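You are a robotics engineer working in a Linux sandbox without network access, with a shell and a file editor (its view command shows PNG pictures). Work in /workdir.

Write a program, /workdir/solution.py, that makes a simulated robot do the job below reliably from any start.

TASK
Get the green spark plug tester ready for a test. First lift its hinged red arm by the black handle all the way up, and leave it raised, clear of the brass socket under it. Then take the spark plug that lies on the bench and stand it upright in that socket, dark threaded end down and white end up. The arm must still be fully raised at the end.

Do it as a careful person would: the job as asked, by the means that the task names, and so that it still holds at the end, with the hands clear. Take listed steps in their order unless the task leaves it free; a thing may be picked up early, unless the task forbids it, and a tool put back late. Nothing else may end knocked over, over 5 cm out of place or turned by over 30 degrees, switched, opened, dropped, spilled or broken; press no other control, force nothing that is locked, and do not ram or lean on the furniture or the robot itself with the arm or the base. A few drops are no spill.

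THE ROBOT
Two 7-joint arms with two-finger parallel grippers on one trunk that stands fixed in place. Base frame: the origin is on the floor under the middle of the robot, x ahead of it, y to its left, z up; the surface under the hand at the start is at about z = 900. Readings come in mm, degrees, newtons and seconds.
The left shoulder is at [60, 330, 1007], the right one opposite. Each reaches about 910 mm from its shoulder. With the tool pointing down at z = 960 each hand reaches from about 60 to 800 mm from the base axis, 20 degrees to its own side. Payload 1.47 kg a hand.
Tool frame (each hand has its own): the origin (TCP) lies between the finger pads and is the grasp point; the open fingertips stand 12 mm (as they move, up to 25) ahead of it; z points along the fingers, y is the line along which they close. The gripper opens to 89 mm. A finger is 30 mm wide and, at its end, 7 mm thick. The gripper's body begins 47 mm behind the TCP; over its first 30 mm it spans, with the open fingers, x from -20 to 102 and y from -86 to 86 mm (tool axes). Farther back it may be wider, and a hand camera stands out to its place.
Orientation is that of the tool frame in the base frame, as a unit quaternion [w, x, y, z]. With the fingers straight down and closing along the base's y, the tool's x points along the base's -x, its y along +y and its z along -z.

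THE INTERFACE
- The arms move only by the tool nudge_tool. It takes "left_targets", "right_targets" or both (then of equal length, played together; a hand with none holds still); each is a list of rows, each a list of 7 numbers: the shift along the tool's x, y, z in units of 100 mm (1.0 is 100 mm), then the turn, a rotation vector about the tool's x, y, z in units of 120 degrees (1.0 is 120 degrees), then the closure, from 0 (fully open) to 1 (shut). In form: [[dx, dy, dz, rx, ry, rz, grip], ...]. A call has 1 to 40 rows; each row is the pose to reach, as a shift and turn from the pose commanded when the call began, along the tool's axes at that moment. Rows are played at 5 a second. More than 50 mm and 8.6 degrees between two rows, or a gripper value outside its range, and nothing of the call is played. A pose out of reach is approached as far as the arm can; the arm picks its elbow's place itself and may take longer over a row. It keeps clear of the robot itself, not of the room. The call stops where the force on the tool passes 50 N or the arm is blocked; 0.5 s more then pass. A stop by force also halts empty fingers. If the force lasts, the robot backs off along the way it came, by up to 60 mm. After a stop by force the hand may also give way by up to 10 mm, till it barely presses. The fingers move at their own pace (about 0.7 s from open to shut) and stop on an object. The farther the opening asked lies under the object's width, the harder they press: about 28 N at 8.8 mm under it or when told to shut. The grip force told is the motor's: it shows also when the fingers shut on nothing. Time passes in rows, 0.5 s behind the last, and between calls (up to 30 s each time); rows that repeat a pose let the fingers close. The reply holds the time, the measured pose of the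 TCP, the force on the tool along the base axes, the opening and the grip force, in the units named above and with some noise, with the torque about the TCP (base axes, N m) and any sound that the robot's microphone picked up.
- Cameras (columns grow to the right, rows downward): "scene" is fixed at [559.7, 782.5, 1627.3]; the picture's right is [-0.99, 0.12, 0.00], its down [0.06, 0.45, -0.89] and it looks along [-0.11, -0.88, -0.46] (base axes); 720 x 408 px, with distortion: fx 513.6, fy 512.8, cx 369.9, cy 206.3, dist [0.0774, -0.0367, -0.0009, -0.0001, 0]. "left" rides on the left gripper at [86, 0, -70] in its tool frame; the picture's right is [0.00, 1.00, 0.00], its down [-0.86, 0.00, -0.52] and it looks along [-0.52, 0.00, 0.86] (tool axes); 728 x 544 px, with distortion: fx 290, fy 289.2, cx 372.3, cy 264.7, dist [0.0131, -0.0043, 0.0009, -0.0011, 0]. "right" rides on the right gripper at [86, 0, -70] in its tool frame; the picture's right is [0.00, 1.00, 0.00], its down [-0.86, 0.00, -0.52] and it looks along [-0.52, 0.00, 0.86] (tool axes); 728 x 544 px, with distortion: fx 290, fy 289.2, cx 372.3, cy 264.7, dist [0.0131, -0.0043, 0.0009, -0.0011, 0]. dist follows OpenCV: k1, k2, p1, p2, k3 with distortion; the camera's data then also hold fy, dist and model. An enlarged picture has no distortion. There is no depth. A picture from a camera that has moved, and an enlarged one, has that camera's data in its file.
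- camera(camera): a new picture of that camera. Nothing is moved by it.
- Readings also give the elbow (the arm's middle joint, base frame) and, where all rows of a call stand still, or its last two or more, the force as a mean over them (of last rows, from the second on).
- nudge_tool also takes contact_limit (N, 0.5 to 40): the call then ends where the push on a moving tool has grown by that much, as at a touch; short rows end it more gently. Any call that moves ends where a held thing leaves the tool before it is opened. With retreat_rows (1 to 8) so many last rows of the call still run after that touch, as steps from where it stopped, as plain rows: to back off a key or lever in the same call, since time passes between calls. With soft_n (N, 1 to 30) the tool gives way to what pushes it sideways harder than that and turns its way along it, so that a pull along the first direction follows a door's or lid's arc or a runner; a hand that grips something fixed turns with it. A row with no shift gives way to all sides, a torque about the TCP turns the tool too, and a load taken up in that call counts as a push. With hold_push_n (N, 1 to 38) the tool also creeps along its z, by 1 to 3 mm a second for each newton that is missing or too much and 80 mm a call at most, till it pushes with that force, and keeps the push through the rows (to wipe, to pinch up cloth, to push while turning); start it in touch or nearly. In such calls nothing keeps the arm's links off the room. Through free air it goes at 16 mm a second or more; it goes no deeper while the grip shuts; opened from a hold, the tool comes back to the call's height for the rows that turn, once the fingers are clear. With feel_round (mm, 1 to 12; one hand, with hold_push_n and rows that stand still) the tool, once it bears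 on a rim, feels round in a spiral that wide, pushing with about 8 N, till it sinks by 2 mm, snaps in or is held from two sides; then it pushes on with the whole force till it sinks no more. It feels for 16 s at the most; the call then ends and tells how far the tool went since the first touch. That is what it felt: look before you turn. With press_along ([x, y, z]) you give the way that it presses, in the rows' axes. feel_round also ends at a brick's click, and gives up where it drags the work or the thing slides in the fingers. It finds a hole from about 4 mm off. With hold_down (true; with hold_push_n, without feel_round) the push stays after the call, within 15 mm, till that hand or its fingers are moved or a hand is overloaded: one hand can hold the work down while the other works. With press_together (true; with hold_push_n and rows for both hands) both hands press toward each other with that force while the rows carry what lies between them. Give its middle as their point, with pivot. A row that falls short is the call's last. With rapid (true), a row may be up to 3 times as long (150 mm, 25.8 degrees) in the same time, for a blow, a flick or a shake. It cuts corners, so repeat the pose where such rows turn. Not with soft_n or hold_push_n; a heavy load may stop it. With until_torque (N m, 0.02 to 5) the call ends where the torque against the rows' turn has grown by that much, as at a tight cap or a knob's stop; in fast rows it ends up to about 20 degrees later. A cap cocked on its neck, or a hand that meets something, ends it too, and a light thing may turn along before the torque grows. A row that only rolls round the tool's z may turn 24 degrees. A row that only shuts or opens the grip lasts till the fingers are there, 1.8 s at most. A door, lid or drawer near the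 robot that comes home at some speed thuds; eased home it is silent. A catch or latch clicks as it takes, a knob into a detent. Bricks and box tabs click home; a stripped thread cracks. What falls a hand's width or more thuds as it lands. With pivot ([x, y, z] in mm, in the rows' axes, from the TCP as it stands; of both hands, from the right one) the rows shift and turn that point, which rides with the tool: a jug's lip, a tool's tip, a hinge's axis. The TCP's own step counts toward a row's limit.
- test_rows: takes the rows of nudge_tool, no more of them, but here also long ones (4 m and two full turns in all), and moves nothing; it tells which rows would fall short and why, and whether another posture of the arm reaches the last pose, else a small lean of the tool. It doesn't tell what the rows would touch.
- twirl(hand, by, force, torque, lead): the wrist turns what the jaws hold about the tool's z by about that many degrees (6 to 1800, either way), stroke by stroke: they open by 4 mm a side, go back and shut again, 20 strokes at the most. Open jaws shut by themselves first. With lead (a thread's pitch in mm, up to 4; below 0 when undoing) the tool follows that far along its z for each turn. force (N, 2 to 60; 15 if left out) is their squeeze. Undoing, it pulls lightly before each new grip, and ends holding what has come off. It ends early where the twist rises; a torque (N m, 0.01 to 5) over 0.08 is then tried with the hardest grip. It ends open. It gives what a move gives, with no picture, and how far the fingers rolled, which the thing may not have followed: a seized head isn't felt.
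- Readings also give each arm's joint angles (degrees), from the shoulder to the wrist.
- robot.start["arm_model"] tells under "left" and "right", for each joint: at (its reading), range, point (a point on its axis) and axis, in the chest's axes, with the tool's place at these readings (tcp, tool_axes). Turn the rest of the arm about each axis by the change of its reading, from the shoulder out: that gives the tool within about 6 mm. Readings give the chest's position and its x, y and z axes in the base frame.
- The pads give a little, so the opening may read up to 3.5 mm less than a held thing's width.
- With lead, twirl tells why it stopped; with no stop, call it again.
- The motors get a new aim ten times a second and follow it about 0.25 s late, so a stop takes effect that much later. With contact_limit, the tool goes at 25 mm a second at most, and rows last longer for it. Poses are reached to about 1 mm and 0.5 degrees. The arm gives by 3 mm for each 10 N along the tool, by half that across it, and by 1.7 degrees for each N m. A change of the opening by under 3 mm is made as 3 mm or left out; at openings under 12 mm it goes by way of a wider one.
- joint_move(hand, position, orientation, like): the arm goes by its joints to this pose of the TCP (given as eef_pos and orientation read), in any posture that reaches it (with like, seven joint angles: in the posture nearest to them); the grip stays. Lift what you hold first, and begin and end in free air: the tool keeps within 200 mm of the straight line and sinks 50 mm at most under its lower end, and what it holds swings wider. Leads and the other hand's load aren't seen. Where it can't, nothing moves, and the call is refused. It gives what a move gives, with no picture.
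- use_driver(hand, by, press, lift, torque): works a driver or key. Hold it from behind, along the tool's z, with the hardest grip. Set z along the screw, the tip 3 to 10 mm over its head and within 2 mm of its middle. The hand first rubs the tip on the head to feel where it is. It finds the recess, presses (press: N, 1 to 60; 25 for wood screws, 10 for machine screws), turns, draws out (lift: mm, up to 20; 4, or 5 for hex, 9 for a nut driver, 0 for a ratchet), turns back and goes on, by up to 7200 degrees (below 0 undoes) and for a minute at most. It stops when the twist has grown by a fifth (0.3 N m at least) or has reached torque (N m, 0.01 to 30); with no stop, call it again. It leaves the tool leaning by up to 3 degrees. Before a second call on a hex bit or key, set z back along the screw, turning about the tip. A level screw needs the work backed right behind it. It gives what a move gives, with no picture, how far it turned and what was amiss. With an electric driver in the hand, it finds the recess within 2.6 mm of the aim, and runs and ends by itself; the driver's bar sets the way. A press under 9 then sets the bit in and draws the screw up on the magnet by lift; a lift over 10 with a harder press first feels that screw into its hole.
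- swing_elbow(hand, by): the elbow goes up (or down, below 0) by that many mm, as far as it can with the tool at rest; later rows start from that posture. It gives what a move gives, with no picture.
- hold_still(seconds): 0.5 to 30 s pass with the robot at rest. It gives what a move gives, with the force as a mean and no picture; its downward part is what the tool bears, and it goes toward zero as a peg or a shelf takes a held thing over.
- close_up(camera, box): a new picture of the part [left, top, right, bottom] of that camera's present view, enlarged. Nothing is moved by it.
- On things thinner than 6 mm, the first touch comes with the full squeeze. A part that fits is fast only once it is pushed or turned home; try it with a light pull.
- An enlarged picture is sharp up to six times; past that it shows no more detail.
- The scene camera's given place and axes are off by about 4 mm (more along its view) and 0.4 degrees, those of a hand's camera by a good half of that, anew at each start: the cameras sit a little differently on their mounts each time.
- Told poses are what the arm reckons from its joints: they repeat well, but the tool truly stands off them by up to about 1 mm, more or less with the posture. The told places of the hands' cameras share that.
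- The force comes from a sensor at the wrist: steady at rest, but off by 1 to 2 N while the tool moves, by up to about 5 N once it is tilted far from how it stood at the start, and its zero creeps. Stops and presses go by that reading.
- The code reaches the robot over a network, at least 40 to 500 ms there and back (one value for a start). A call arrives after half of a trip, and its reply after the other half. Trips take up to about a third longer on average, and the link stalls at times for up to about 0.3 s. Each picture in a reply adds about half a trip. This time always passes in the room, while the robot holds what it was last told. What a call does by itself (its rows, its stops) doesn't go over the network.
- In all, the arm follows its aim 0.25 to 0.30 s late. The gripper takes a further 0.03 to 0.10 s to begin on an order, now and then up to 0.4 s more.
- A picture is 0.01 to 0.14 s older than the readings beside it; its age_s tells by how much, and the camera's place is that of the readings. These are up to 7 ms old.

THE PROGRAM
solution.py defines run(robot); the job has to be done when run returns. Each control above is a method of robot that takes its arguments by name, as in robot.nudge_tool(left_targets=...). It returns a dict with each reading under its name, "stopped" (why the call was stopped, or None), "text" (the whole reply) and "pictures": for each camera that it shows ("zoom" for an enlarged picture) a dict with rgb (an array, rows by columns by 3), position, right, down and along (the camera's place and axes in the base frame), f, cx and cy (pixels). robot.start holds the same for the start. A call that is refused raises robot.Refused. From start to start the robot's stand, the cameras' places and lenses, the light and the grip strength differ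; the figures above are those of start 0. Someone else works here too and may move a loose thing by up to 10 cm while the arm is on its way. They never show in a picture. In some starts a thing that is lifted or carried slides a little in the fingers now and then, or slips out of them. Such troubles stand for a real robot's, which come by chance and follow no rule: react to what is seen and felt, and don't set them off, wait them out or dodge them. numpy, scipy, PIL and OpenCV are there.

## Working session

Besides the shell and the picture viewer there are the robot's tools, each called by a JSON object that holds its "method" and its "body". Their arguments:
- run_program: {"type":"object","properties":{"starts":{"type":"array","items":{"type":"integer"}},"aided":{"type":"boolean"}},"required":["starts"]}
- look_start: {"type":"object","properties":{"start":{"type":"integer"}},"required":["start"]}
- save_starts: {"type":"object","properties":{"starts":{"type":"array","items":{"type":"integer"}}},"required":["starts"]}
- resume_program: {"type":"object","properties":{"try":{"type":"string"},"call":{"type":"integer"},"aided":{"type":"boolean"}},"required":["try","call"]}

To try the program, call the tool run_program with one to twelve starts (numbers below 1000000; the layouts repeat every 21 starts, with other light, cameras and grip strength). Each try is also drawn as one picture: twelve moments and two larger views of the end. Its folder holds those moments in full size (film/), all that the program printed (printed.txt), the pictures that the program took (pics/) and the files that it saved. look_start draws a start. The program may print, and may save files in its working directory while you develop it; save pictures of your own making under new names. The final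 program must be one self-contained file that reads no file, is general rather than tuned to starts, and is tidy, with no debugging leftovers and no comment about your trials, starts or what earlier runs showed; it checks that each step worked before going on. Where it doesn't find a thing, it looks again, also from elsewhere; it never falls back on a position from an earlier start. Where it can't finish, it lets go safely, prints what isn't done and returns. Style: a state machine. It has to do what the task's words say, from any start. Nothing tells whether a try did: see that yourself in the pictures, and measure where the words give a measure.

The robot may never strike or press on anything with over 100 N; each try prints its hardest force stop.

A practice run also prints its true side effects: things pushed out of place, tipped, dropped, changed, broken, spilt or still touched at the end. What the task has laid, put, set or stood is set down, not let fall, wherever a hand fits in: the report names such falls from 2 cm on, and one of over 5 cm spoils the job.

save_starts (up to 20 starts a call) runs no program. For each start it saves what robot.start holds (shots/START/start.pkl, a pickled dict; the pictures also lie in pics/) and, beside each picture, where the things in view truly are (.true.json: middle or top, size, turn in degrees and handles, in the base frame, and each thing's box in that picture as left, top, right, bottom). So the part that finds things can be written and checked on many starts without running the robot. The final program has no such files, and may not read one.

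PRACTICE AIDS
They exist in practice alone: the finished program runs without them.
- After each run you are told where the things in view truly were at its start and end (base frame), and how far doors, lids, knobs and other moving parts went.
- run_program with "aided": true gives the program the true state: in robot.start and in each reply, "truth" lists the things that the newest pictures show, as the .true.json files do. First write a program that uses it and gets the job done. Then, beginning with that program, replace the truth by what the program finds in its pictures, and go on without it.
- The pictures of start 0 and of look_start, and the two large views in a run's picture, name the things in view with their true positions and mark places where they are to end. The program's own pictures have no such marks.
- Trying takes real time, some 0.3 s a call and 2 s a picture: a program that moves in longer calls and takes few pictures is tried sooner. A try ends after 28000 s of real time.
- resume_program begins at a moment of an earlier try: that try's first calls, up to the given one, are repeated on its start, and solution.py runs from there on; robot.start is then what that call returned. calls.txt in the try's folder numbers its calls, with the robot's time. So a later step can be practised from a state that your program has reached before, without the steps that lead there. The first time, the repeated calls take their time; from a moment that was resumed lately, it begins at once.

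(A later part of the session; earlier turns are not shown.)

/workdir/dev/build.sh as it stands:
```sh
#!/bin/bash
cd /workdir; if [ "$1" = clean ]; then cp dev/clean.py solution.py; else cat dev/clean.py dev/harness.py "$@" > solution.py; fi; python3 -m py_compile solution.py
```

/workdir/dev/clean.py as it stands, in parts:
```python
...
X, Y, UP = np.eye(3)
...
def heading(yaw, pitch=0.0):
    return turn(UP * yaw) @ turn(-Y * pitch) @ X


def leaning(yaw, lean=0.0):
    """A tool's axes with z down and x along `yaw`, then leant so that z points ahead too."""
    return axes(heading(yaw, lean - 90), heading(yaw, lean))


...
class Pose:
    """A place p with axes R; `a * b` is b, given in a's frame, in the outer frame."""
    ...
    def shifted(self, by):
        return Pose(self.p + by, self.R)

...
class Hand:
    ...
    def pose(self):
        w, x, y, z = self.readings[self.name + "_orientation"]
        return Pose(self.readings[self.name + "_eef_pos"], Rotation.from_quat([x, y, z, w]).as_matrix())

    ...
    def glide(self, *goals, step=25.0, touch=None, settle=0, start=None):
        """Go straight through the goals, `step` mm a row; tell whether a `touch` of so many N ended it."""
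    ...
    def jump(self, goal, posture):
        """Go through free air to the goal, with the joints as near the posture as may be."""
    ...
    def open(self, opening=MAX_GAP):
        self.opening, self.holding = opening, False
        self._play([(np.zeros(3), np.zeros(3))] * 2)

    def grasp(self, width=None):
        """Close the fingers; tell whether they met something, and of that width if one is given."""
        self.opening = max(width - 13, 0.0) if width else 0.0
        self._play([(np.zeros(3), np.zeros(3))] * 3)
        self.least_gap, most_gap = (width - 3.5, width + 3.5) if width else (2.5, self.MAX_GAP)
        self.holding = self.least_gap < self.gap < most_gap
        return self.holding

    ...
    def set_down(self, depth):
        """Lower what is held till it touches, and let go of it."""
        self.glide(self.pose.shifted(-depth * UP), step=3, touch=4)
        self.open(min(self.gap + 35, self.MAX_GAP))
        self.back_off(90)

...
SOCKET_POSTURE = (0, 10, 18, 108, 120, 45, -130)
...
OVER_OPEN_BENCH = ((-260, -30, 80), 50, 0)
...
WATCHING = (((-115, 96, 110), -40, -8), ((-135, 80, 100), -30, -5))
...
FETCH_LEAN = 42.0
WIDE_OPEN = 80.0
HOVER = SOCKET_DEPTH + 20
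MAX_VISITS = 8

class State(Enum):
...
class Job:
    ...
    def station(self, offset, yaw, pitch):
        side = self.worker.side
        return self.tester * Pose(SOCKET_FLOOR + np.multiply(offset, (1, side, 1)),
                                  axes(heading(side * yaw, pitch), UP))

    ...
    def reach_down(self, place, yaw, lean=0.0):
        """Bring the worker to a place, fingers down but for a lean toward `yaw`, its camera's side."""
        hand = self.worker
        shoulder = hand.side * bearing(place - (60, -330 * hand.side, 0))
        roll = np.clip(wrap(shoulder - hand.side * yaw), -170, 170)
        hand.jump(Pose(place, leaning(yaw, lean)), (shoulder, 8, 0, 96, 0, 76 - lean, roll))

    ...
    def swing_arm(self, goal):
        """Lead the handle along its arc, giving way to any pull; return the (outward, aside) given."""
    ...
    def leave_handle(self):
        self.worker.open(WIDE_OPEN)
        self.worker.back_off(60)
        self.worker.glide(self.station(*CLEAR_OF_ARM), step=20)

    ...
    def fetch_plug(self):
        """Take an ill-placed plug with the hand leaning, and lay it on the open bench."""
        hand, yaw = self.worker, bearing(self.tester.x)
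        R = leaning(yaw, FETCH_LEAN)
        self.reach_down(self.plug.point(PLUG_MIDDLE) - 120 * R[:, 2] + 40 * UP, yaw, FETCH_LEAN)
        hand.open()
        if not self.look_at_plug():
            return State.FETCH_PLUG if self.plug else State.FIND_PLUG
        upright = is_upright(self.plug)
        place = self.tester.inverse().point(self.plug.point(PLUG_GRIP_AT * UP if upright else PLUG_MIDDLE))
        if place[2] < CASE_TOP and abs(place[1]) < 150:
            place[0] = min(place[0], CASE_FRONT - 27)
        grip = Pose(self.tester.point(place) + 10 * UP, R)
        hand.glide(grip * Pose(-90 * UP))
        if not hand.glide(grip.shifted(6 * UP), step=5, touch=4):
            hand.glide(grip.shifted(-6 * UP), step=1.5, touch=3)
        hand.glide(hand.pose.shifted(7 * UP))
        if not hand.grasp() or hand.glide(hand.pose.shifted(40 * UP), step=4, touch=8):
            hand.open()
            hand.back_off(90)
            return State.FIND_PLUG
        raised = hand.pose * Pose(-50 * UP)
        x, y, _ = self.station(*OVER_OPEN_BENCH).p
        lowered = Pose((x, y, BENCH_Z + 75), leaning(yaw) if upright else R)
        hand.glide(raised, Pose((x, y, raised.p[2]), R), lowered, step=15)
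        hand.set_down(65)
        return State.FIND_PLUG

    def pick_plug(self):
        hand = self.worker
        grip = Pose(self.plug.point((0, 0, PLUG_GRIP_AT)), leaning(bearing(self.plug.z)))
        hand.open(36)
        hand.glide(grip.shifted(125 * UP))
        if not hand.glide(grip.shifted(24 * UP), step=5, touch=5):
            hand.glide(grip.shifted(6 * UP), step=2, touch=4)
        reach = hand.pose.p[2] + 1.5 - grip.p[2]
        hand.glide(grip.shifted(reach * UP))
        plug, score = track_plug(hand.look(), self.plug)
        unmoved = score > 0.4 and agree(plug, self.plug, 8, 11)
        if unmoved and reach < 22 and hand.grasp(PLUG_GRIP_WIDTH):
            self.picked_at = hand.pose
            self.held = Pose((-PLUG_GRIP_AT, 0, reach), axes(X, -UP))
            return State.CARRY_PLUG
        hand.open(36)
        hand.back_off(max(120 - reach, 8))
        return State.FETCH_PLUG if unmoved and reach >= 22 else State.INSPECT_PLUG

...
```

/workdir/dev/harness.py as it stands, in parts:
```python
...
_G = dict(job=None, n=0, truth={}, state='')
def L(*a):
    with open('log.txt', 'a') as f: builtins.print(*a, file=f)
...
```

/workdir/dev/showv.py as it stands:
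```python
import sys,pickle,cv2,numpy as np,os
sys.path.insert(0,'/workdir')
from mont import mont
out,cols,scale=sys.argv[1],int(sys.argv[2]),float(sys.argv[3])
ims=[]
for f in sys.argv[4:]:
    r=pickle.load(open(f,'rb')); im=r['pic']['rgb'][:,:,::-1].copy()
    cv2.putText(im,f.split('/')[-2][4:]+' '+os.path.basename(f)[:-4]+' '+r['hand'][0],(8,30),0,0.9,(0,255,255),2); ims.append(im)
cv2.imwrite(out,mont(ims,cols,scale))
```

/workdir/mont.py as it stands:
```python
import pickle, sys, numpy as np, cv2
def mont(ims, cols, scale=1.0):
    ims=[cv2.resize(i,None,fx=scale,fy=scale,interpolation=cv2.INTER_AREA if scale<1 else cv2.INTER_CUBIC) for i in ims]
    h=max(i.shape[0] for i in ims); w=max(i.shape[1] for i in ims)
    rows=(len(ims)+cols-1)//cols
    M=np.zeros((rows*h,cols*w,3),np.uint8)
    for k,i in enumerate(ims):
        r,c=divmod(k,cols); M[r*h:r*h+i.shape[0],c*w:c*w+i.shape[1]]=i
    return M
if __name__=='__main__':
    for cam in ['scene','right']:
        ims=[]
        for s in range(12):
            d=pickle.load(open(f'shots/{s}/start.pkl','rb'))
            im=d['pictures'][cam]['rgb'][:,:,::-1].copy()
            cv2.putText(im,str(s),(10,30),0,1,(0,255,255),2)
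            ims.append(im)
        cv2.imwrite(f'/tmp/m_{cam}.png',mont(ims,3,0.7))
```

```bash
cd /workdir; for s in 0 1 2 4 8; do echo "== $s"; awk '/STRESS/{print} /^FETCH_PLUG/{f=1; print; next} /^RECOVER/{f=2; print; next} /^[A-Z]/{f=0} f==1&&/rows|jump/{print} f==2&&/rows/{print}' runs/017_start$s/log.txt | sed -E 's/ \[-?[0-9]+(, -?[0-9]+){6}\]//; s/arm 95.0//; s/stopped in row ([0-9]+).*/STOP/' | cut -c1-140 | awk '/^[A-Z]/{printf "%s\n",$0; n=0; next} {n++; if (n==1|| /STOP/ || n==7|| n==8 || n==12) print}'; done
```

```text
== 0
STRESS dangle 0 0 0
RECOVER
  78.9   rows r [350.1, 60.3, 1086.3] F [0.0, 0.3, -0.2] gap 0.0  plug [373.0, 122.0, 909.0] 14.0 90  
STRESS stand -200 -30 150
RECOVER
 126.9   rows r [434.9, -128.2, 1130.3] F [-0.4, -0.5, 0.5] gap 0.0  plug [516.0, -31.0, 940.0] -100.0 0  
FETCH_PLUG
 139.1   jump r [439.0, -27.6, 1069.2] F [-0.5, 0.3, 0.4] gap 88.7  plug [516.0, -31.0, 940.0] -100.0 0  
 151.5   rows r [511.5, -31.4, 973.0] F [-0.5, 0.2, 0.3] gap 11.6  plug [516.0, -32.0, 940.0] -100.0 0  
 154.2   rows r [511.4, -31.4, 1013.2] F [-0.4, 0.3, -0.3] gap 11.6  plug [516.0, -33.0, 980.0] -100.0 0  
 159.2   rows r [457.2, -30.7, 961.6] F [0.0, -0.2, -0.7] gap 11.6  plug [438.0, -32.0, 935.0] -99.0 48  STOP
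 163.5   rows r [456.7, -31.2, 1051.4] F [0.0, -0.2, -0.3] gap 46.7  plug [473.0, -30.0, 909.0] -87.0 90  
== 1
STRESS lie -20 -60 30
RECOVER
  79.2   rows r [401.3, 58.5, 1062.7] F [0.0, -0.2, 0.1] gap 0.0  plug [403.0, 46.0, 909.0] 3.0 90  
STRESS stand -200 -30 150
RECOVER
 107.9   rows r [404.1, 65.0, 1086.8] F [0.2, -0.2, -0.3] gap 0.0  plug [428.0, 65.0, 909.0] 169.0 90  
RECOVER
 160.9   rows r [456.8, -38.2, 1115.3] F [0.6, 0.2, 0.0] gap 0.0  plug [441.0, -49.0, 909.0] 139.0 90  
== 2
STRESS lie -40 -45 30
RECOVER
  98.4   rows r [647.4, -193.3, 1130.4] F [-1.5, -1.3, 0.5] gap 0.0  plug [666.0, -88.0, 909.0] -85.0 90  
FETCH_PLUG
 111.6   jump r [583.3, -83.6, 1038.1] F [-0.5, -1.0, 0.5] gap 88.8  plug [666.0, -88.0, 909.0] -85.0 90  
 122.4   rows r [671.4, -87.3, 919.1] F [-0.5, -0.8, 1.1] gap 88.8  plug [666.0, -88.0, 909.0] -85.0 90  STOP
 125.4   rows r [671.3, -86.3, 928.7] F [-1.9, -0.3, 4.7] gap 20.8  plug [666.0, -87.0, 909.0] -91.0 90  
 128.1   rows r [671.7, -87.2, 965.9] F [-0.5, -0.9, -0.3] gap 20.8  plug [666.0, -88.0, 946.0] -91.0 90  
 136.1   rows r [509.5, -80.4, 928.7] F [-0.6, -0.7, 0.1] gap 20.8  plug [504.0, -81.0, 909.0] -90.0 90  STOP
 140.6   rows r [448.6, -80.3, 995.4] F [-0.5, -0.9, 0.4] gap 55.6  plug [504.0, -80.0, 909.0] -90.0 90  
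STRESS lie -20 -60 30
RECOVER
 188.7   rows r [667.3, -208.0, 1130.4] F [-1.4, -1.3, 0.4] gap 0.0  plug [434.0, -108.0, 909.0] -79.0 90  
== 4
STRESS lie -20 -60 30
RECOVER
 100.6   rows r [669.6, -156.6, 1130.1] F [-0.8, -2.0, -1.9] gap 0.0  plug [728.0, -39.0, 1060.0] 21.0 0  
FETCH_PLUG
 113.5   jump r [653.3, -42.0, 1187.1] F [-0.7, -1.3, -0.6] gap 88.8  plug [728.0, -39.0, 1060.0] 21.0 0  
 127.3   rows r [725.8, -36.6, 1090.5] F [-0.9, -0.9, -1.4] gap 11.6  plug [728.0, -37.0, 1060.0] 20.0 1  
 130.2   rows r [725.9, -36.9, 1130.3] F [-0.8, -1.1, -1.5] gap 11.6  plug [728.0, -38.0, 1100.0] 20.0 1  
 139.4   rows r [510.1, -30.1, 957.5] F [-0.2, 0.2, -0.4] gap 11.6  plug [491.0, -31.0, 934.0] 27.0 44  STOP
 144.1   rows r [509.9, -30.4, 1048.5] F [-0.6, 0.1, 0.0] gap 46.4  plug [508.0, -42.0, 909.0] 94.0 90  
STRESS lie -40 -45 30
RECOVER
 197.7   rows r [648.2, -140.9, 1129.8] F [-1.3, -1.7, -1.9] gap 0.0  plug [650.0, -11.0, 909.0] -62.0 90  
FETCH_PLUG
 210.6   jump r [572.0, -13.8, 1038.2] F [-1.0, -0.7, -0.9] gap 88.8  plug [650.0, -11.0, 909.0] -62.0 90  
 221.2   rows r [647.2, -6.8, 919.2] F [-1.1, -0.8, -0.7] gap 88.8  plug [650.0, -11.0, 909.0] -62.0 90  STOP
 224.3   rows r [646.7, -5.5, 928.9] F [-1.5, -0.1, 3.1] gap 21.6  plug [652.0, -7.0, 909.0] -81.0 90  
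 227.1   rows r [647.0, -6.5, 965.8] F [-0.9, -1.1, -1.4] gap 21.6  plug [652.0, -8.0, 946.0] -82.0 90  
 235.0   rows r [510.3, -29.3, 929.1] F [-1.1, -0.8, -0.6] gap 21.6  plug [515.0, -31.0, 909.0] -82.0 90  STOP
 239.5   rows r [449.6, -29.9, 995.8] F [-1.3, -1.2, -0.9] gap 56.4  plug [515.0, -31.0, 909.0] -82.0 90  
== 8
STRESS stand -30 -30 60
RECOVER
 104.4   rows r [656.8, -176.2, 1130.4] F [0.8, -1.3, 0.7] gap 0.0  plug [738.0, -79.0, 1060.0] 20.0 0  
FETCH_PLUG
 118.6   jump r [662.4, -80.1, 1186.5] F [0.7, -0.2, -0.4] gap 88.8  plug [738.0, -79.0, 1060.0] 20.0 0  
 133.2   rows r [735.0, -77.3, 1090.0] F [0.7, -0.5, -0.5] gap 11.6  plug [738.0, -78.0, 1060.0] 20.0 1  
 136.3   rows r [734.8, -76.9, 1130.4] F [0.7, -0.3, -1.1] gap 11.6  plug [738.0, -77.0, 1100.0] 20.0 0  
 145.6   rows r [509.5, -79.2, 958.4] F [-0.7, 0.4, -0.9] gap 11.6  plug [492.0, -80.0, 934.0] 26.0 44  STOP
 150.3   rows r [508.9, -79.1, 1049.0] F [-0.5, 0.3, -0.2] gap 46.7  plug [508.0, -90.0, 909.0] 99.0 90  
STRESS stand -200 -30 150
RECOVER
 208.9   rows r [486.6, -175.4, 1130.6] F [0.5, -1.4, 0.9] gap 0.0  plug [566.0, -78.0, 940.0] -162.0 0  
FETCH_PLUG
 222.9   jump r [487.3, -79.9, 1069.3] F [0.3, -0.1, -0.6] gap 88.8  plug [566.0, -78.0, 940.0] -162.0 0  
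 238.0   rows r [562.5, -76.2, 972.7] F [0.8, -0.2, -0.5] gap 11.6  plug [566.0, -76.0, 940.0] -162.0 0  
 241.0   rows r [562.8, -76.5, 1012.6] F [0.7, -0.2, -1.0] gap 11.6  plug [567.0, -77.0, 980.0] -162.0 0  
 246.7   rows r [508.9, -79.2, 960.5] F [-0.3, 0.2, -0.8] gap 11.6  plug [490.0, -80.0, 934.0] -156.0 48  STOP
 251.4   rows r [508.5, -79.7, 1050.4] F [-0.3, 0.3, -0.4] gap 46.7  plug [509.0, -109.0, 909.0] -89.0 90  
```

```bash
cd /workdir; cat > dev/drop3.py <<'E'

# Practice only: awkward cases in sequence.
def hook(job):
    todo = list(CASES)
    carry0, raise0 = job.carry_plug, job.raise_arm
    half = [1]
    def raise_arm():
        if not half: return raise0()
        half.pop(); _G['seq'].append('[half]')
        job.swing_arm(55); job.leave_handle()
        return State.CHECK_ARM
    job.raise_arm = raise_arm
    def carry():
        if not todo: return carry0()
        kind, dx, dy, yaw = todo.pop(0); hand = job.worker; L('STRESS', kind, dx, dy, yaw); _G['seq'].append(f'[{kind},{dx},{dy},{yaw}]')
        job.visits.clear()
        hand.glide(hand.pose.shifted(100 * UP), step=20)
        if kind == 'back':
            hand.jump(job.station(*OVER_OPEN_BENCH), SOCKET_POSTURE)
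            job.watcher.glide(job.station(*WATCHING[0]))
            raise Slipped
        z = job.picked_at.p[2]
        if kind == 'bench':
            mid = np.array([dx, dy, 0.])
        else:
            mid = np.array([450, 0, 0.])
        job.reach_down(np.array([*(mid + 22 * heading(yaw))[:2], z + 70]), yaw)
        hand.set_down(75)
        if kind == 'bench': return State.FIND_PLUG
        R = leaning(0, 42); grip = Pose((450, 0, 925), R)
        job.reach_down(grip.p - 120 * R[:, 2] + 40 * UP, 0, 42); hand.open()
        hand.glide(grip * Pose(-60 * UP), grip, step=8); hand.grasp()
        hand.glide(grip.shifted(80 * UP))
        to = job.socket.p + (dx, dy, 75 if kind == 'top' else -60)
        hand.glide(Pose((450, 0, to[2]), R), Pose(to, R), step=15)
        hand.set_down(70)
        return State.FIND_PLUG
    job.carry_plug = carry
CASES = [('back', 0, 0, 0), ('top', -22, -50, 0), ('top', -42, 0, 90), ('front', -98, -70, 90), ('bench', 420, 200, -150)]
E
dev/build.sh dev/drop3.py
```

```text
(no output)
```

{"method": "run_program", "body": {"starts": [0,2,4], "aided": true}}

```text
start 0: the program ran to its end; ended at 409 s after 196 calls; force stops 0; side effects: none; picture: runs/018_start0/film.png
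truly, at the start (base frame, mm): plug lead arm middle [742.0, 0.0, 1108.0], turned to -0.0 degrees (shut 0.0, open 95.0); spark plug middle [350.0, 40.0, 909.0], turned 0.0 degrees; plug tester socket top [720.0, 0.0, 1020.0], turned -90.0 degrees
truly, at the end (base frame, mm): plug lead arm middle [815.0, 0.0, 1177.0], turned to 94.9 degrees (shut 0.0, open 95.0); spark plug middle [729.0, -71.0, 1029.0], turned 86.0 degrees; plug tester socket top [720.0, 0.0, 1020.0], turned -90.0 degrees; spark test button middle [647.0, -70.0, 945.0], slid to -0.0 (shut 0.0, open 5.0); plug blast button middle [647.0, 70.0, 945.0], slid to -0.0 (shut 0.0, open 5.0); tail bulb middle [550.0, -200.0, 925.0], turned 0.0 degrees; bulb tester dial middle [656.0, -310.0, 955.0], turned to 0.0 degrees (shut 0.0, open 120.0); bolt middle [516.0, -241.0, 906.0], turned -16.0 degrees; amber bulb middle [550.0, -310.0, 925.0], turned 0.0 degrees; steel parts tray middle [550.0, 320.0, 910.0], turned -90.0 degrees; spanner middle [973.0, -150.0, 1207.0], turned 180.0 degrees; bulb test button middle [657.0, -410.0, 945.0], slid to -0.0 (shut 0.0, open 5.0); bolt middle [537.0, -379.0, 906.0], turned -40.0 degrees; spanner middle [973.0, -293.0, 1207.0], turned 180.0 degrees; tank sealer tin middle [823.0, 316.0, 1500.0], turned -83.0 degrees; carburettor middle [533.0, 581.0, 941.0], turned -91.0 degrees
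truly, parts that move: plug lead arm turns from 0 (shut) to 95 (open) degrees: -0 at the start, -0 to 95 on the way, 94.9 at the end; plug blast button slides from 0 (shut) to 5 (open) mm: -0 at the start, -0 to -0 on the way, -0 at the end; spark test button slides from 0 (shut) to 5 (open) mm: -0 at the start, -0 to -0 on the way, -0 at the end; bulb tester dial turns from 0 (shut) to 120 (open) degrees: 0 at the start, 0 to 0 on the way, 0 at the end; bulb test button slides from 0 (shut) to 5 (open) mm: -0 at the start, -0 to -0 on the way, -0 at the end
CARRY_PLUG: slipped 
Not done: the spark plug isn't known to stand in the socket.
find_tester measure_arm grip_handle [half] check_arm grip_handle raise_arm check_arm find inspect pick [back,0,0,0] recover put_back find inspect pick [top,-22,-50,0] find fetch find fetch find fetch find fetch find fetch find fetch find fetch find fetch give_up 409

start 2: the program ran to its end; ended at 457 s after 200 calls; force stops 0; side effects: none; picture: runs/018_start2/film.png
truly, at the start (base frame, mm): plug lead arm middle [792.0, -50.0, 1108.0], turned to -0.0 degrees (shut 0.0, open 95.0); spark plug middle [400.0, -10.0, 909.0], turned 0.0 degrees; plug tester socket top [770.0, -50.0, 1020.0], turned -90.0 degrees; ball bearing middle [369.0, 507.0, 907.0], turned 147.0 degrees; gearwheel middle [459.0, 506.0, 914.0], turned 107.0 degrees; steel parts tray middle [600.0, 270.0, 910.0], turned -90.0 degrees; carburettor middle [583.0, 531.0, 941.0], turned -91.0 degrees
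truly, at the end (base frame, mm): plug lead arm middle [865.0, -50.0, 1177.0], turned to 95.0 degrees (shut 0.0, open 95.0); spark plug middle [505.0, -80.0, 909.0], turned 90.0 degrees; plug tester socket top [770.0, -50.0, 1020.0], turned -90.0 degrees; tail bulb middle [600.0, -250.0, 925.0], turned 0.0 degrees; bolt middle [566.0, -291.0, 906.0], turned -16.0 degrees; spark test button middle [697.0, -120.0, 945.0], slid to -0.0 (shut 0.0, open 5.0); plug blast button middle [697.0, 20.0, 945.0], slid to -0.0 (shut 0.0, open 5.0); amber bulb middle [600.0, -360.0, 925.0], turned 0.0 degrees; steel parts tray middle [600.0, 270.0, 910.0], turned -90.0 degrees; bolt middle [587.0, -429.0, 906.0], turned -40.0 degrees; bulb tester dial middle [706.0, -360.0, 955.0], turned to 0.0 degrees (shut 0.0, open 120.0); tank sealer tin middle [873.0, 266.0, 1500.0], turned -83.0 degrees; carburettor middle [583.0, 531.0, 941.0], turned -91.0 degrees; gearwheel middle [459.0, 506.0, 914.0], turned 107.0 degrees
truly, parts that move: plug lead arm turns from 0 (shut) to 95 (open) degrees: -0 at the start, -0 to 95 on the way, 95 at the end; plug blast button slides from 0 (shut) to 5 (open) mm: -0 at the start, -0 to -0 on the way, -0 at the end; spark test button slides from 0 (shut) to 5 (open) mm: -0 at the start, -0 to -0 on the way, -0 at the end; bulb tester dial turns from 0 (shut) to 120 (open) degrees: 0 at the start, 0 to 0 on the way, 0 at the end; bulb test button slides from 0 (shut) to 5 (open) mm: -0 at the start, -0 to -0 on the way, -0 at the end
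CARRY_PLUG: slipped 
Not done: the spark plug isn't known to stand in the socket.
find_tester measure_arm grip_handle [half] check_arm grip_handle raise_arm check_arm find inspect pick [back,0,0,0] recover put_back find inspect pick [top,-22,-50,0] find fetch find fetch find fetch find fetch find fetch find fetch find fetch find fetch give_up 457

start 4: the program ran to its end; ended at 439 s after 196 calls; force stops 0; side effects: none; picture: runs/018_start4/film.png
truly, at the start (base frame, mm): plug lead arm middle [792.0, 0.0, 1108.0], turned to -0.0 degrees (shut 0.0, open 95.0); spark plug middle [400.0, 40.0, 909.0], turned 0.0 degrees; plug tester socket top [770.0, 0.0, 1020.0], turned -90.0 degrees
truly, at the end (base frame, mm): plug lead arm middle [865.0, 0.0, 1177.0], turned to 95.0 degrees (shut 0.0, open 95.0); spark plug middle [754.0, -52.0, 1029.0], turned 91.0 degrees; plug tester socket top [770.0, 0.0, 1020.0], turned -90.0 degrees; spark test button middle [697.0, -70.0, 945.0], slid to -0.0 (shut 0.0, open 5.0); plug blast button middle [697.0, 70.0, 945.0], slid to -0.0 (shut 0.0, open 5.0); tail bulb middle [600.0, -200.0, 925.0], turned 0.0 degrees; bolt middle [566.0, -241.0, 906.0], turned -16.0 degrees; bulb tester dial middle [706.0, -310.0, 955.0], turned to 0.0 degrees (shut 0.0, open 120.0); amber bulb middle [600.0, -310.0, 925.0], turned 0.0 degrees; steel parts tray middle [600.0, 320.0, 910.0], turned -90.0 degrees; spanner middle [1023.0, -150.0, 1207.0], turned 180.0 degrees; bolt middle [587.0, -379.0, 906.0], turned -40.0 degrees; tank sealer tin middle [873.0, 316.0, 1500.0], turned -83.0 degrees; carburettor middle [583.0, 581.0, 941.0], turned -91.0 degrees; bulb test button middle [707.0, -410.0, 945.0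], slid to -0.0 (shut 0.0, open 5.0); gearwheel middle [459.0, 556.0, 914.0], turned 107.0 degrees
truly, parts that move: plug lead arm turns from 0 (shut) to 95 (open) degrees: -0 at the start, -0 to 95 on the way, 95 at the end; plug blast button slides from 0 (shut) to 5 (open) mm: -0 at the start, -0 to -0 on the way, -0 at the end; spark test button slides from 0 (shut) to 5 (open) mm: -0 at the start, -0 to -0 on the way, -0 at the end; bulb tester dial turns from 0 (shut) to 120 (open) degrees: 0 at the start, 0 to 0 on the way, 0 at the end; bulb test button slides from 0 (shut) to 5 (open) mm: -0 at the start, -0 to -0 on the way, -0 at the end
CARRY_PLUG: slipped 
Not done: the spark plug isn't known to stand in the socket.
find_tester measure_arm grip_handle [half] check_arm grip_handle raise_arm check_arm find inspect pick [back,0,0,0] recover put_back find inspect pick [top,-22,-50,0] find fetch find fetch find fetch find fetch find fetch find fetch find fetch find fetch give_up 439
```

```bash
cd /workdir; for s in 0 2 4; do echo "== $s"; awk '/STRESS top/{g=1} /^FETCH_PLUG/{f=g; n++; if(n>1&&n<8)f=0; if(f)print; next} /^[A-Z]/{f=0} f{print}' runs/018_start$s/log.txt | sed -E 's/ \[-?[0-9]+(, -?[0-9]+){6}\]//; s/stopped in row ([0-9]+).*/STOP/' | grep -v "spot $" | cut -c1-140 | grep -v pic | head -$([ $s = 2 ] && echo 30 || echo 15); done; python3 dev/showv.py /tmp/a.png 2 0.8 $(ls runs/018_start4/v*fetch*.pkl | head -2) $(ls runs/018_start0/v*fetch*.pkl | tail -2)
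```

```text
== 0
FETCH_PLUG
 207.2   jump r [626.0, -50.0, 1157.1] F [-0.5, 0.2, 0.4] gap 88.7  plug [699.0, -52.0, 1029.0] -90.0 90 arm 94.9 
 208.3   rows r [625.9, -49.9, 1156.9] F [-0.4, 0.2, 0.4] gap 88.7  plug [699.0, -52.0, 1029.0] -90.0 90 arm 94.9 
      spot 0.94 [ 695.   -49.2 1027.7] -7 | 0.69 [ 726.7  -53.2 1027.7] 175 | 0.53 [ 673.4  -49.9 1027.7] -8
      spot 0.69 [ 699.9  -52.  1058.7] 0 | 0.65 [ 678.   -52.1 1058.7] 0
      spot 0.94 [ 694.6  -49.4 1027.7] -6 | 0.68 [ 727.3  -52.  1027.7] 178
 210.9   rows r [634.7, -49.6, 1104.2] F [-0.6, 0.4, 0.6] gap 88.7  plug [699.0, -52.0, 1029.0] -90.0 90 arm 94.9 
 214.8   rows r [682.2, -49.2, 1055.8] F [-1.3, -0.2, 1.3] gap 88.7  plug [699.0, -52.0, 1029.0] -90.0 90 arm 94.9 STOP
 215.7   rows r [681.7, -49.4, 1062.3] F [-0.6, 0.3, 0.5] gap 88.7  plug [699.0, -52.0, 1029.0] -90.0 90 arm 94.9 
 217.7   rows r [683.0, -50.4, 1068.0] F [-1.0, -1.4, 5.6] gap 0.0  plug [699.0, -49.0, 1030.0] -91.0 90 arm 94.9 
 219.8   rows r [682.9, -50.6, 1067.9] F [-0.5, 0.2, 0.4] gap 88.7  plug [699.0, -51.0, 1029.0] -90.0 90 arm 94.9 
 222.6   rows r [622.0, -49.2, 1129.9] F [-0.5, 0.2, 0.3] gap 88.7  plug [699.0, -51.0, 1029.0] -90.0 90 arm 94.9 
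FETCH_PLUG
 391.8   jump r [657.4, -68.2, 1157.1] F [-0.5, 0.2, 0.5] gap 88.7  plug [729.0, -71.0, 1029.0] 86.0 90 arm 94.9 
 392.9   rows r [657.3, -68.0, 1157.0] F [-0.4, 0.4, 0.5] gap 88.7  plug [729.0, -71.0, 1029.0] 86.0 90 arm 94.9 
== 2
FETCH_PLUG
 218.3   jump r [653.9, -98.2, 1161.3] F [-0.2, -0.6, 0.5] gap 88.3  plug [741.0, -101.0, 1029.0] -89.0 90 arm 95.0 
 219.4   rows r [653.8, -97.9, 1161.3] F [-0.3, -0.8, 0.3] gap 88.3  plug [741.0, -101.0, 1029.0] -89.0 90 arm 95.0 
      spot 1.04 [ 739.2  -99.1 1031.9] -7 | 0.65 [ 762.6 -100.1 1031.9] -174
      spot 0.59 [ 713.8 -159.7  940. ] 0
      spot 0.69 [ 722.4 -101.2 1062.9] 0 | 0.64 [ 741.8 -101.1 1062.9] 0 | 0.38 [ 862.2  -36.4 1062.9] 0
      spot 0.97 [ 738.9  -99.4 1031.9] -6 | 0.68 [ 772.1 -102.  1031.9] 178
 222.8   rows r [678.8, -100.1, 1108.6] F [-0.4, -0.6, 0.5] gap 88.3  plug [741.0, -101.0, 1029.0] -89.0 90 arm 95.0 
 227.0   rows r [732.4, -99.4, 1056.1] F [-1.4, -1.1, 1.2] gap 88.8  plug [741.0, -101.0, 1029.0] -89.0 90 arm 95.0 STOP
 227.9   rows r [731.7, -98.1, 1062.2] F [-0.3, -0.5, 0.1] gap 88.3  plug [741.0, -101.0, 1029.0] -89.0 90 arm 95.0 
 230.0   rows r [732.7, -100.0, 1067.3] F [-0.4, -2.2, 4.7] gap 0.0  plug [741.0, -98.0, 1030.0] -90.0 90 arm 95.0 
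 232.1   rows r [732.5, -99.9, 1067.3] F [-0.3, -0.4, 0.5] gap 88.8  plug [741.0, -100.0, 1029.0] -89.0 90 arm 95.0 
 235.0   rows r [671.4, -97.9, 1128.9] F [-0.4, -0.7, 0.3] gap 88.8  plug [741.0, -100.0, 1029.0] -89.0 90 arm 95.0 
FETCH_PLUG
 423.0   jump r [644.8, -108.2, 1161.0] F [-0.9, -0.2, 0.7] gap 88.8  plug [731.0, -111.0, 1029.0] 71.0 90 arm 95.0 
 424.1   rows r [644.6, -107.8, 1161.2] F [-1.1, -0.4, 0.8] gap 88.8  plug [731.0, -111.0, 1029.0] 71.0 90 arm 95.0 
      spot 0.98 [ 729.5 -112.  1031.9] -18 | 0.73 [ 756.5 -118.8 1031.9] 165
      spot 0.59 [ 712. -162.  940.] 0
      spot 0.63 [ 725.9 -115.8 1062.9] 0 | 0.49 [ 698.2 -107.  1062.9] 0
      spot 1.04 [ 730.6 -112.  1031.9] -19 | 0.73 [ 756.  -119.2 1031.9] 165 | 0.63 [ 704.5 -102.5 1031.9] -91
 427.2   rows r [670.8, -112.2, 1109.1] F [-0.8, -0.1, 0.7] gap 88.8  plug [731.0, -111.0, 1029.0] 71.0 90 arm 95.0 
 431.5   rows r [730.0, -111.8, 1047.5] F [-1.0, -0.1, 0.6] gap 88.8  plug [731.0, -111.0, 1029.0] 71.0 90 arm 95.0 
 434.1   rows r [730.3, -111.6, 1038.9] F [-0.6, -0.2, 1.8] gap 88.8  plug [731.0, -111.0, 1029.0] 71.0 90 arm 95.0 STOP
 435.0   rows r [729.9, -111.3, 1045.3] F [-0.6, -0.2, 0.5] gap 88.8  plug [731.0, -111.0, 1029.0] 71.0 90 arm 95.0 
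 436.9   rows r [730.6, -111.8, 1048.8] F [-1.4, -1.3, 4.6] gap 19.7  plug [731.0, -113.0, 1029.0] 82.0 91 arm 95.0 
 439.8   rows r [730.5, -111.4, 1086.0] F [-0.7, -0.3, 0.2] gap 11.9  plug [725.0, -112.0, 1064.0] 89.0 90 arm 95.0 
 445.9   rows r [509.6, -80.8, 975.4] F [-0.5, 0.0, 0.3] gap 11.9  plug [504.0, -81.0, 953.0] 89.0 89 arm 95.0 
 450.1   rows r [510.0, -80.2, 930.9] F [-0.5, 0.0, 0.6] gap 11.9  plug [505.0, -80.0, 909.0] 90.0 90 arm 95.0 STOP
 451.6   rows r [509.2, -80.5, 931.2] F [-0.6, -0.1, 0.7] gap 46.7  plug [505.0, -80.0, 909.0] 90.0 90 arm 95.0 
 454.5   rows r [449.3, -80.1, 998.2] F [-0.7, -0.1, 0.7] gap 46.7  plug [505.0, -80.0, 909.0] 90.0 90 arm 95.0 
== 4
FETCH_PLUG
 219.9   jump r [675.9, -49.3, 1155.8] F [-0.6, -1.1, -1.4] gap 88.4  plug [752.0, -46.0, 1029.0] -89.0 90 arm 95.0 
 221.1   rows r [675.8, -49.0, 1156.2] F [-1.0, -1.0, -1.0] gap 88.4  plug [752.0, -46.0, 1029.0] -89.0 90 arm 95.0 
      spot 1.01 [ 749.3  -41.  1027. ] -6 | 0.66 [ 771.9  -41.5 1027. ] -173 | 0.53 [ 730.8  -42.1 1027. ] -8
      spot 0.69 [ 754.   -45.2 1058. ] 0 | 0.62 [ 731.7  -44.  1058. ] 0
      spot 0.92 [ 748.7  -41.3 1027. ] -7 | 0.68 [ 781.8  -42.8 1027. ] -176
 224.4   rows r [688.2, -42.0, 1104.7] F [-1.1, -1.6, -0.8] gap 88.4  plug [752.0, -46.0, 1029.0] -89.0 90 arm 95.0 
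 228.3   rows r [734.4, -41.4, 1056.7] F [-2.4, -1.8, 0.2] gap 88.8  plug [752.0, -46.0, 1029.0] -89.0 90 arm 95.0 STOP
 229.3   rows r [734.3, -40.9, 1062.9] F [-1.4, -0.7, -1.2] gap 88.4  plug [752.0, -46.0, 1029.0] -89.0 90 arm 95.0 
 231.4   rows r [734.9, -41.0, 1068.5] F [-1.2, -1.3, 3.9] gap 0.0  plug [752.0, -41.0, 1030.0] -90.0 90 arm 95.0 
 233.6   rows r [735.2, -41.0, 1068.3] F [-1.0, -1.2, -1.1] gap 88.8  plug [752.0, -46.0, 1029.0] -90.0 90 arm 95.0 
 236.5   rows r [674.4, -41.2, 1129.9] F [-1.4, -1.1, -1.4] gap 88.8  plug [752.0, -46.0, 1029.0] -90.0 90 arm 95.0 
FETCH_PLUG
 421.2   jump r [677.9, -60.6, 1155.5] F [-1.3, -0.9, -1.2] gap 88.8  plug [754.0, -57.0, 1029.0] 91.0 90 arm 95.0 
 422.3   rows r [677.8, -60.7, 1156.0] F [-1.4, -0.6, -0.9] gap 88.8  plug [754.0, -57.0, 1029.0] 91.0 90 arm 95.0 
```

View /tmp/a.png

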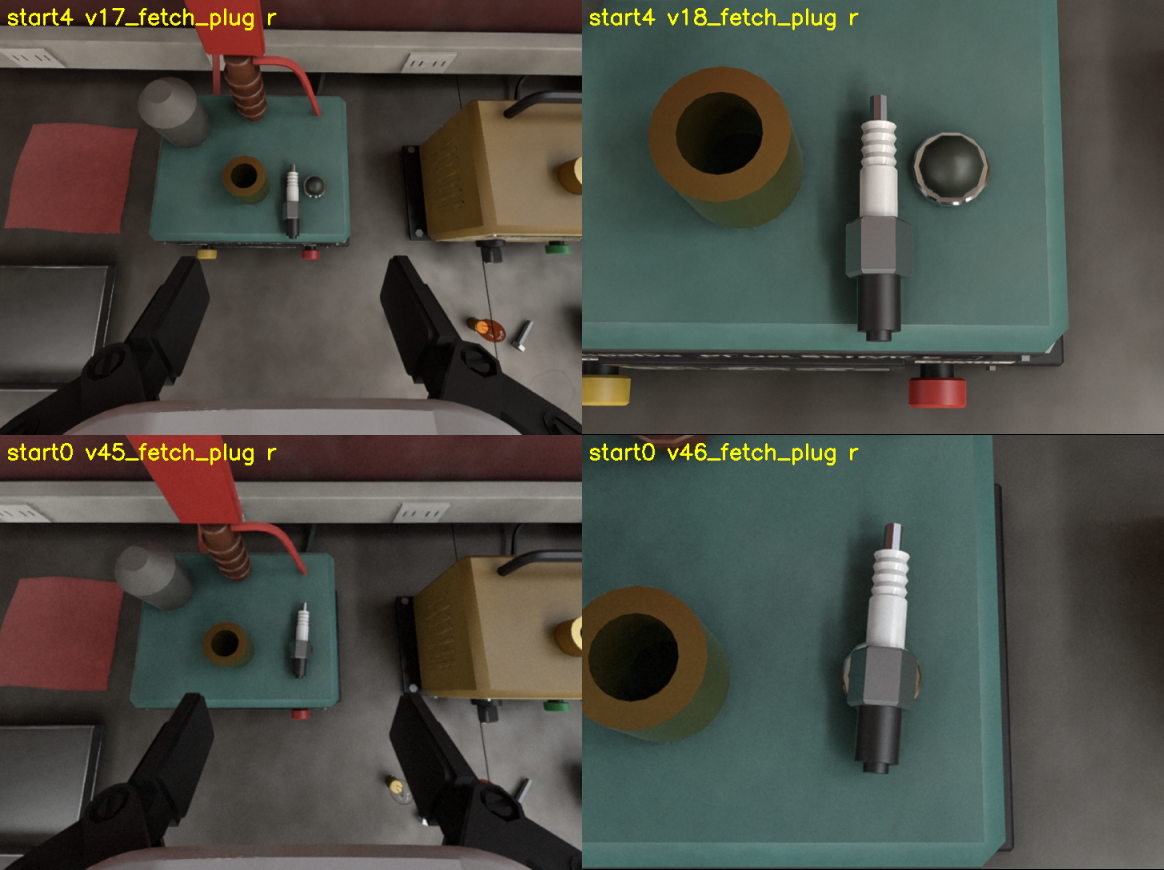

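```bash
cd /workdir; python3 - <<'E'
s=open('dev/clean.py').read()
def rep(a,b):
    global s
    assert s.count(a)==1,(s.count(a),a)
    s=s.replace(a,b)
rep('''        hand.glide(grip * Pose(-90 * UP))
        if not hand.glide(grip.shifted(6 * UP), step=5, touch=4):
            hand.glide(grip.shifted(-6 * UP), step=1.5, touch=3)
        hand.glide(hand.pose.shifted(7 * UP))
        if not hand.grasp() or hand.glide(hand.pose.shifted(40 * UP), step=4, touch=8):
            hand.open()
''','''        opening = min(NARROW_OPEN + 70 * (self.plug.z @ grip.y) ** 2, hand.MAX_GAP)
        hand.open(opening)
        hand.glide(grip * Pose(-90 * UP))
        if not hand.glide(grip.shifted(12 * UP), step=5, touch=4):
            hand.glide(grip.shifted(-6 * UP), step=1.5, touch=3)
        # The fingertips reach farther as they close, so leave them room for it.
        hand.glide(hand.pose.shifted(np.interp(opening, (NARROW_OPEN, hand.MAX_GAP), (2, 7)) * UP))
        if not hand.grasp() or hand.glide(hand.pose.shifted(40 * UP), step=4, touch=8):
            hand.open(opening)
''')
s=s.replace("open(36)","open(NARROW_OPEN)")
rep("WIDE_OPEN = 80.0\n","WIDE_OPEN, NARROW_OPEN = 80.0, 36.0\n")
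rep("MAX_VISITS = 8","MAX_VISITS = 10")
open('dev/clean.py','w').write(s)
E
sed -i "s/^CASES = .*/CASES = [('top', -22, -50, 0), ('top', -42, 0, 90), ('front', -98, -70, 90), ('front', -128, -60, 0), ('bench', 420, 200, -150)]/; s/half = \[1\]/half = []/" dev/drop3.py; dev/build.sh dev/drop3.py
```

```text
(no output)
```

{"method": "run_program", "body": {"starts": [0,2,4], "aided": true}}

```text
start 0: the program ran to its end; ended at 579 s after 268 calls; force stops 0; side effects: none; picture: runs/019_start0/film.png
truly, at the start (base frame, mm): plug lead arm middle [742.0, 0.0, 1108.0], turned to -0.0 degrees (shut 0.0, open 95.0); spark plug middle [350.0, 40.0, 909.0], turned 0.0 degrees; plug tester socket top [720.0, 0.0, 1020.0], turned -90.0 degrees
truly, at the end (base frame, mm): plug lead arm middle [815.0, 0.0, 1177.0], turned to 95.0 degrees (shut 0.0, open 95.0); spark plug middle [721.0, 0.0, 1060.0], turned -80.0 degrees; plug tester socket top [720.0, 0.0, 1020.0], turned -90.0 degrees; plug blast button middle [647.0, 70.0, 945.0], slid to -0.0 (shut 0.0, open 5.0); spark test button middle [647.0, -70.0, 945.0], slid to -0.0 (shut 0.0, open 5.0); steel parts tray middle [550.0, 320.0, 910.0], turned -90.0 degrees; red bench rag middle [772.0, 313.0, 901.0], its own corners [[679.0, 224.0, 901.0], [856.0, 219.0, 902.0], [863.0, 396.0, 901.0], [686.0, 402.0, 901.0]], 100% lying open; amber bulb middle [550.0, -310.0, 925.0], turned 0.0 degrees; tail bulb middle [550.0, -200.0, 925.0], turned 0.0 degrees; bulb tester dial middle [656.0, -310.0, 955.0], turned to 0.0 degrees (shut 0.0, open 120.0); bolt middle [516.0, -241.0, 906.0], turned -16.0 degrees; bolt middle [537.0, -379.0, 906.0], turned -40.0 degrees; bulb test button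 middle [657.0, -410.0, 945.0], slid to -0.0 (shut 0.0, open 5.0); gummed carburettor middle [540.0, -500.0, 941.0], turned 90.0 degrees; head gasket middle [977.0, 200.0, 1298.0], turned -90.0 degrees; spanner middle [973.0, -150.0, 1207.0], turned 180.0 degrees
truly, parts that move: plug lead arm turns from 0 (shut) to 95 (open) degrees: -0 at the start, -0 to 95 on the way, 95 at the end; plug blast button slides from 0 (shut) to 5 (open) mm: -0 at the start, -0 to -0 on the way, -0 at the end; spark test button slides from 0 (shut) to 5 (open) mm: -0 at the start, -0 to -0 on the way, -0 at the end; bulb tester dial turns from 0 (shut) to 120 (open) degrees: 0 at the start, 0 to 0 on the way, 0 at the end; bulb test button slides from 0 (shut) to 5 (open) mm: -0 at the start, -0 to -0 on the way, -0 at the end
Done: the arm is fully raised and the spark plug stands in the socket.
find_tester measure_arm grip_handle raise_arm check_arm find inspect pick [top,-22,-50,0] find fetch find inspect pick [top,-42,0,90] find fetch find inspect pick [front,-98,-70,90] find fetch find inspect pick [front,-128,-60,0] find fetch find inspect pick [bench,420,200,-150] find inspect pick carry align seat align seat align seat check check_arm 579

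start 2: the program ran to its end; ended at 612 s after 260 calls; force stops 0; side effects: none; picture: runs/019_start2/film.png
truly, at the start (base frame, mm): plug lead arm middle [792.0, -50.0, 1108.0], turned to -0.0 degrees (shut 0.0, open 95.0); spark plug middle [400.0, -10.0, 909.0], turned 0.0 degrees; plug tester socket top [770.0, -50.0, 1020.0], turned -90.0 degrees; ball bearing middle [369.0, 507.0, 907.0], turned 147.0 degrees; gearwheel middle [459.0, 506.0, 914.0], turned 107.0 degrees; steel parts tray middle [600.0, 270.0, 910.0], turned -90.0 degrees; carburettor middle [583.0, 531.0, 941.0], turned -91.0 degrees
truly, at the end (base frame, mm): plug lead arm middle [865.0, -50.0, 1177.0], turned to 95.0 degrees (shut 0.0, open 95.0); spark plug middle [770.0, -50.0, 1060.0], turned 20.0 degrees; plug tester socket top [770.0, -50.0, 1020.0], turned -90.0 degrees; spark test button middle [697.0, -120.0, 945.0], slid to -0.0 (shut 0.0, open 5.0); tail bulb middle [600.0, -250.0, 925.0], turned 0.0 degrees; bulb tester dial middle [706.0, -360.0, 955.0], turned to 0.0 degrees (shut 0.0, open 120.0); plug blast button middle [697.0, 20.0, 945.0], slid to -0.0 (shut 0.0, open 5.0); bolt middle [566.0, -291.0, 906.0], turned -16.0 degrees; spanner middle [1023.0, -200.0, 1207.0], turned 180.0 degrees; steel parts tray middle [600.0, 270.0, 910.0], turned -90.0 degrees; spanner middle [1023.0, -343.0, 1207.0], turned 180.0 degrees; tank sealer tin middle [873.0, 266.0, 1500.0], turned -83.0 degrees; carburettor middle [583.0, 531.0, 941.0], turned -91.0 degrees; gearwheel middle [459.0, 506.0, 914.0], turned 107.0 degrees
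truly, parts that move: plug lead arm turns from 0 (shut) to 95 (open) degrees: -0 at the start, -0 to 95 on the way, 95 at the end; plug blast button slides from 0 (shut) to 5 (open) mm: -0 at the start, -0 to -0 on the way, -0 at the end; spark test button slides from 0 (shut) to 5 (open) mm: -0 at the start, -0 to -0 on the way, -0 at the end; bulb tester dial turns from 0 (shut) to 120 (open) degrees: 0 at the start, 0 to 0 on the way, 0 at the end; bulb test button slides from 0 (shut) to 5 (open) mm: -0 at the start, -0 to -0 on the way, -0 at the end
CARRY_PLUG: blocked 
Done: the arm is fully raised and the spark plug stands in the socket.
find_tester measure_arm grip_handle raise_arm check_arm find inspect pick [top,-22,-50,0] find fetch find inspect pick [top,-42,0,90] find fetch find inspect pick [front,-98,-70,90] find fetch find inspect pick [front,-128,-60,0] find fetch find inspect pick [bench,420,200,-150] recover put_back find inspect pick carry align seat check check_arm 612

start 4: the program ran to its end; ended at 428 s after 201 calls; force stops 0; side effects: none; picture: runs/019_start4/film.png
truly, at the start (base frame, mm): plug lead arm middle [792.0, 0.0, 1108.0], turned to -0.0 degrees (shut 0.0, open 95.0); spark plug middle [400.0, 40.0, 909.0], turned 0.0 degrees; plug tester socket top [770.0, 0.0, 1020.0], turned -90.0 degrees
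truly, at the end (base frame, mm): plug lead arm middle [865.0, 0.0, 1177.0], turned to 95.0 degrees (shut 0.0, open 95.0); spark plug middle [751.0, -39.0, 1029.0], turned -92.0 degrees; plug tester socket top [770.0, 0.0, 1020.0], turned -90.0 degrees; spark test button middle [697.0, -70.0, 945.0], slid to -0.0 (shut 0.0, open 5.0); plug blast button middle [697.0, 70.0, 945.0], slid to -0.0 (shut 0.0, open 5.0); tail bulb middle [600.0, -200.0, 925.0], turned 0.0 degrees; bolt middle [566.0, -241.0, 906.0], turned -16.0 degrees; bulb tester dial middle [706.0, -310.0, 955.0], turned to 0.0 degrees (shut 0.0, open 120.0); steel parts tray middle [600.0, 320.0, 910.0], turned -90.0 degrees; amber bulb middle [600.0, -310.0, 925.0], turned 0.0 degrees; spanner middle [1023.0, -150.0, 1207.0], turned 180.0 degrees; tank sealer tin middle [873.0, 316.0, 1500.0], turned -83.0 degrees; carburettor middle [583.0, 581.0, 941.0], turned -91.0 degrees; bolt middle [587.0, -379.0, 906.0], turned -40.0 degrees; gearwheel middle [459.0, 556.0, 914.0], turned 107.0 degrees; bulb test button middle [707.0, -410.0, 945.0], slid to -0.0 (shut 0.0, open 5.0)
truly, parts that move: plug lead arm turns from 0 (shut) to 95 (open) degrees: -0 at the start, -0 to 95 on the way, 95 at the end; plug blast button slides from 0 (shut) to 5 (open) mm: -0 at the start, -0 to -0 on the way, -0 at the end; spark test button slides from 0 (shut) to 5 (open) mm: -0 at the start, -0 to -0 on the way, -0 at the end; bulb tester dial turns from 0 (shut) to 120 (open) degrees: 0 at the start, 0 to 0 on the way, 0 at the end; bulb test button slides from 0 (shut) to 5 (open) mm: -0 at the start, -0 to -0 on the way, -0 at the end
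Not done: the spark plug isn't known to stand in the socket.
find_tester measure_arm grip_handle raise_arm check_arm find inspect pick [top,-22,-50,0] find fetch find fetch find fetch find fetch find fetch find fetch find fetch find fetch find fetch find fetch give_up 428
```

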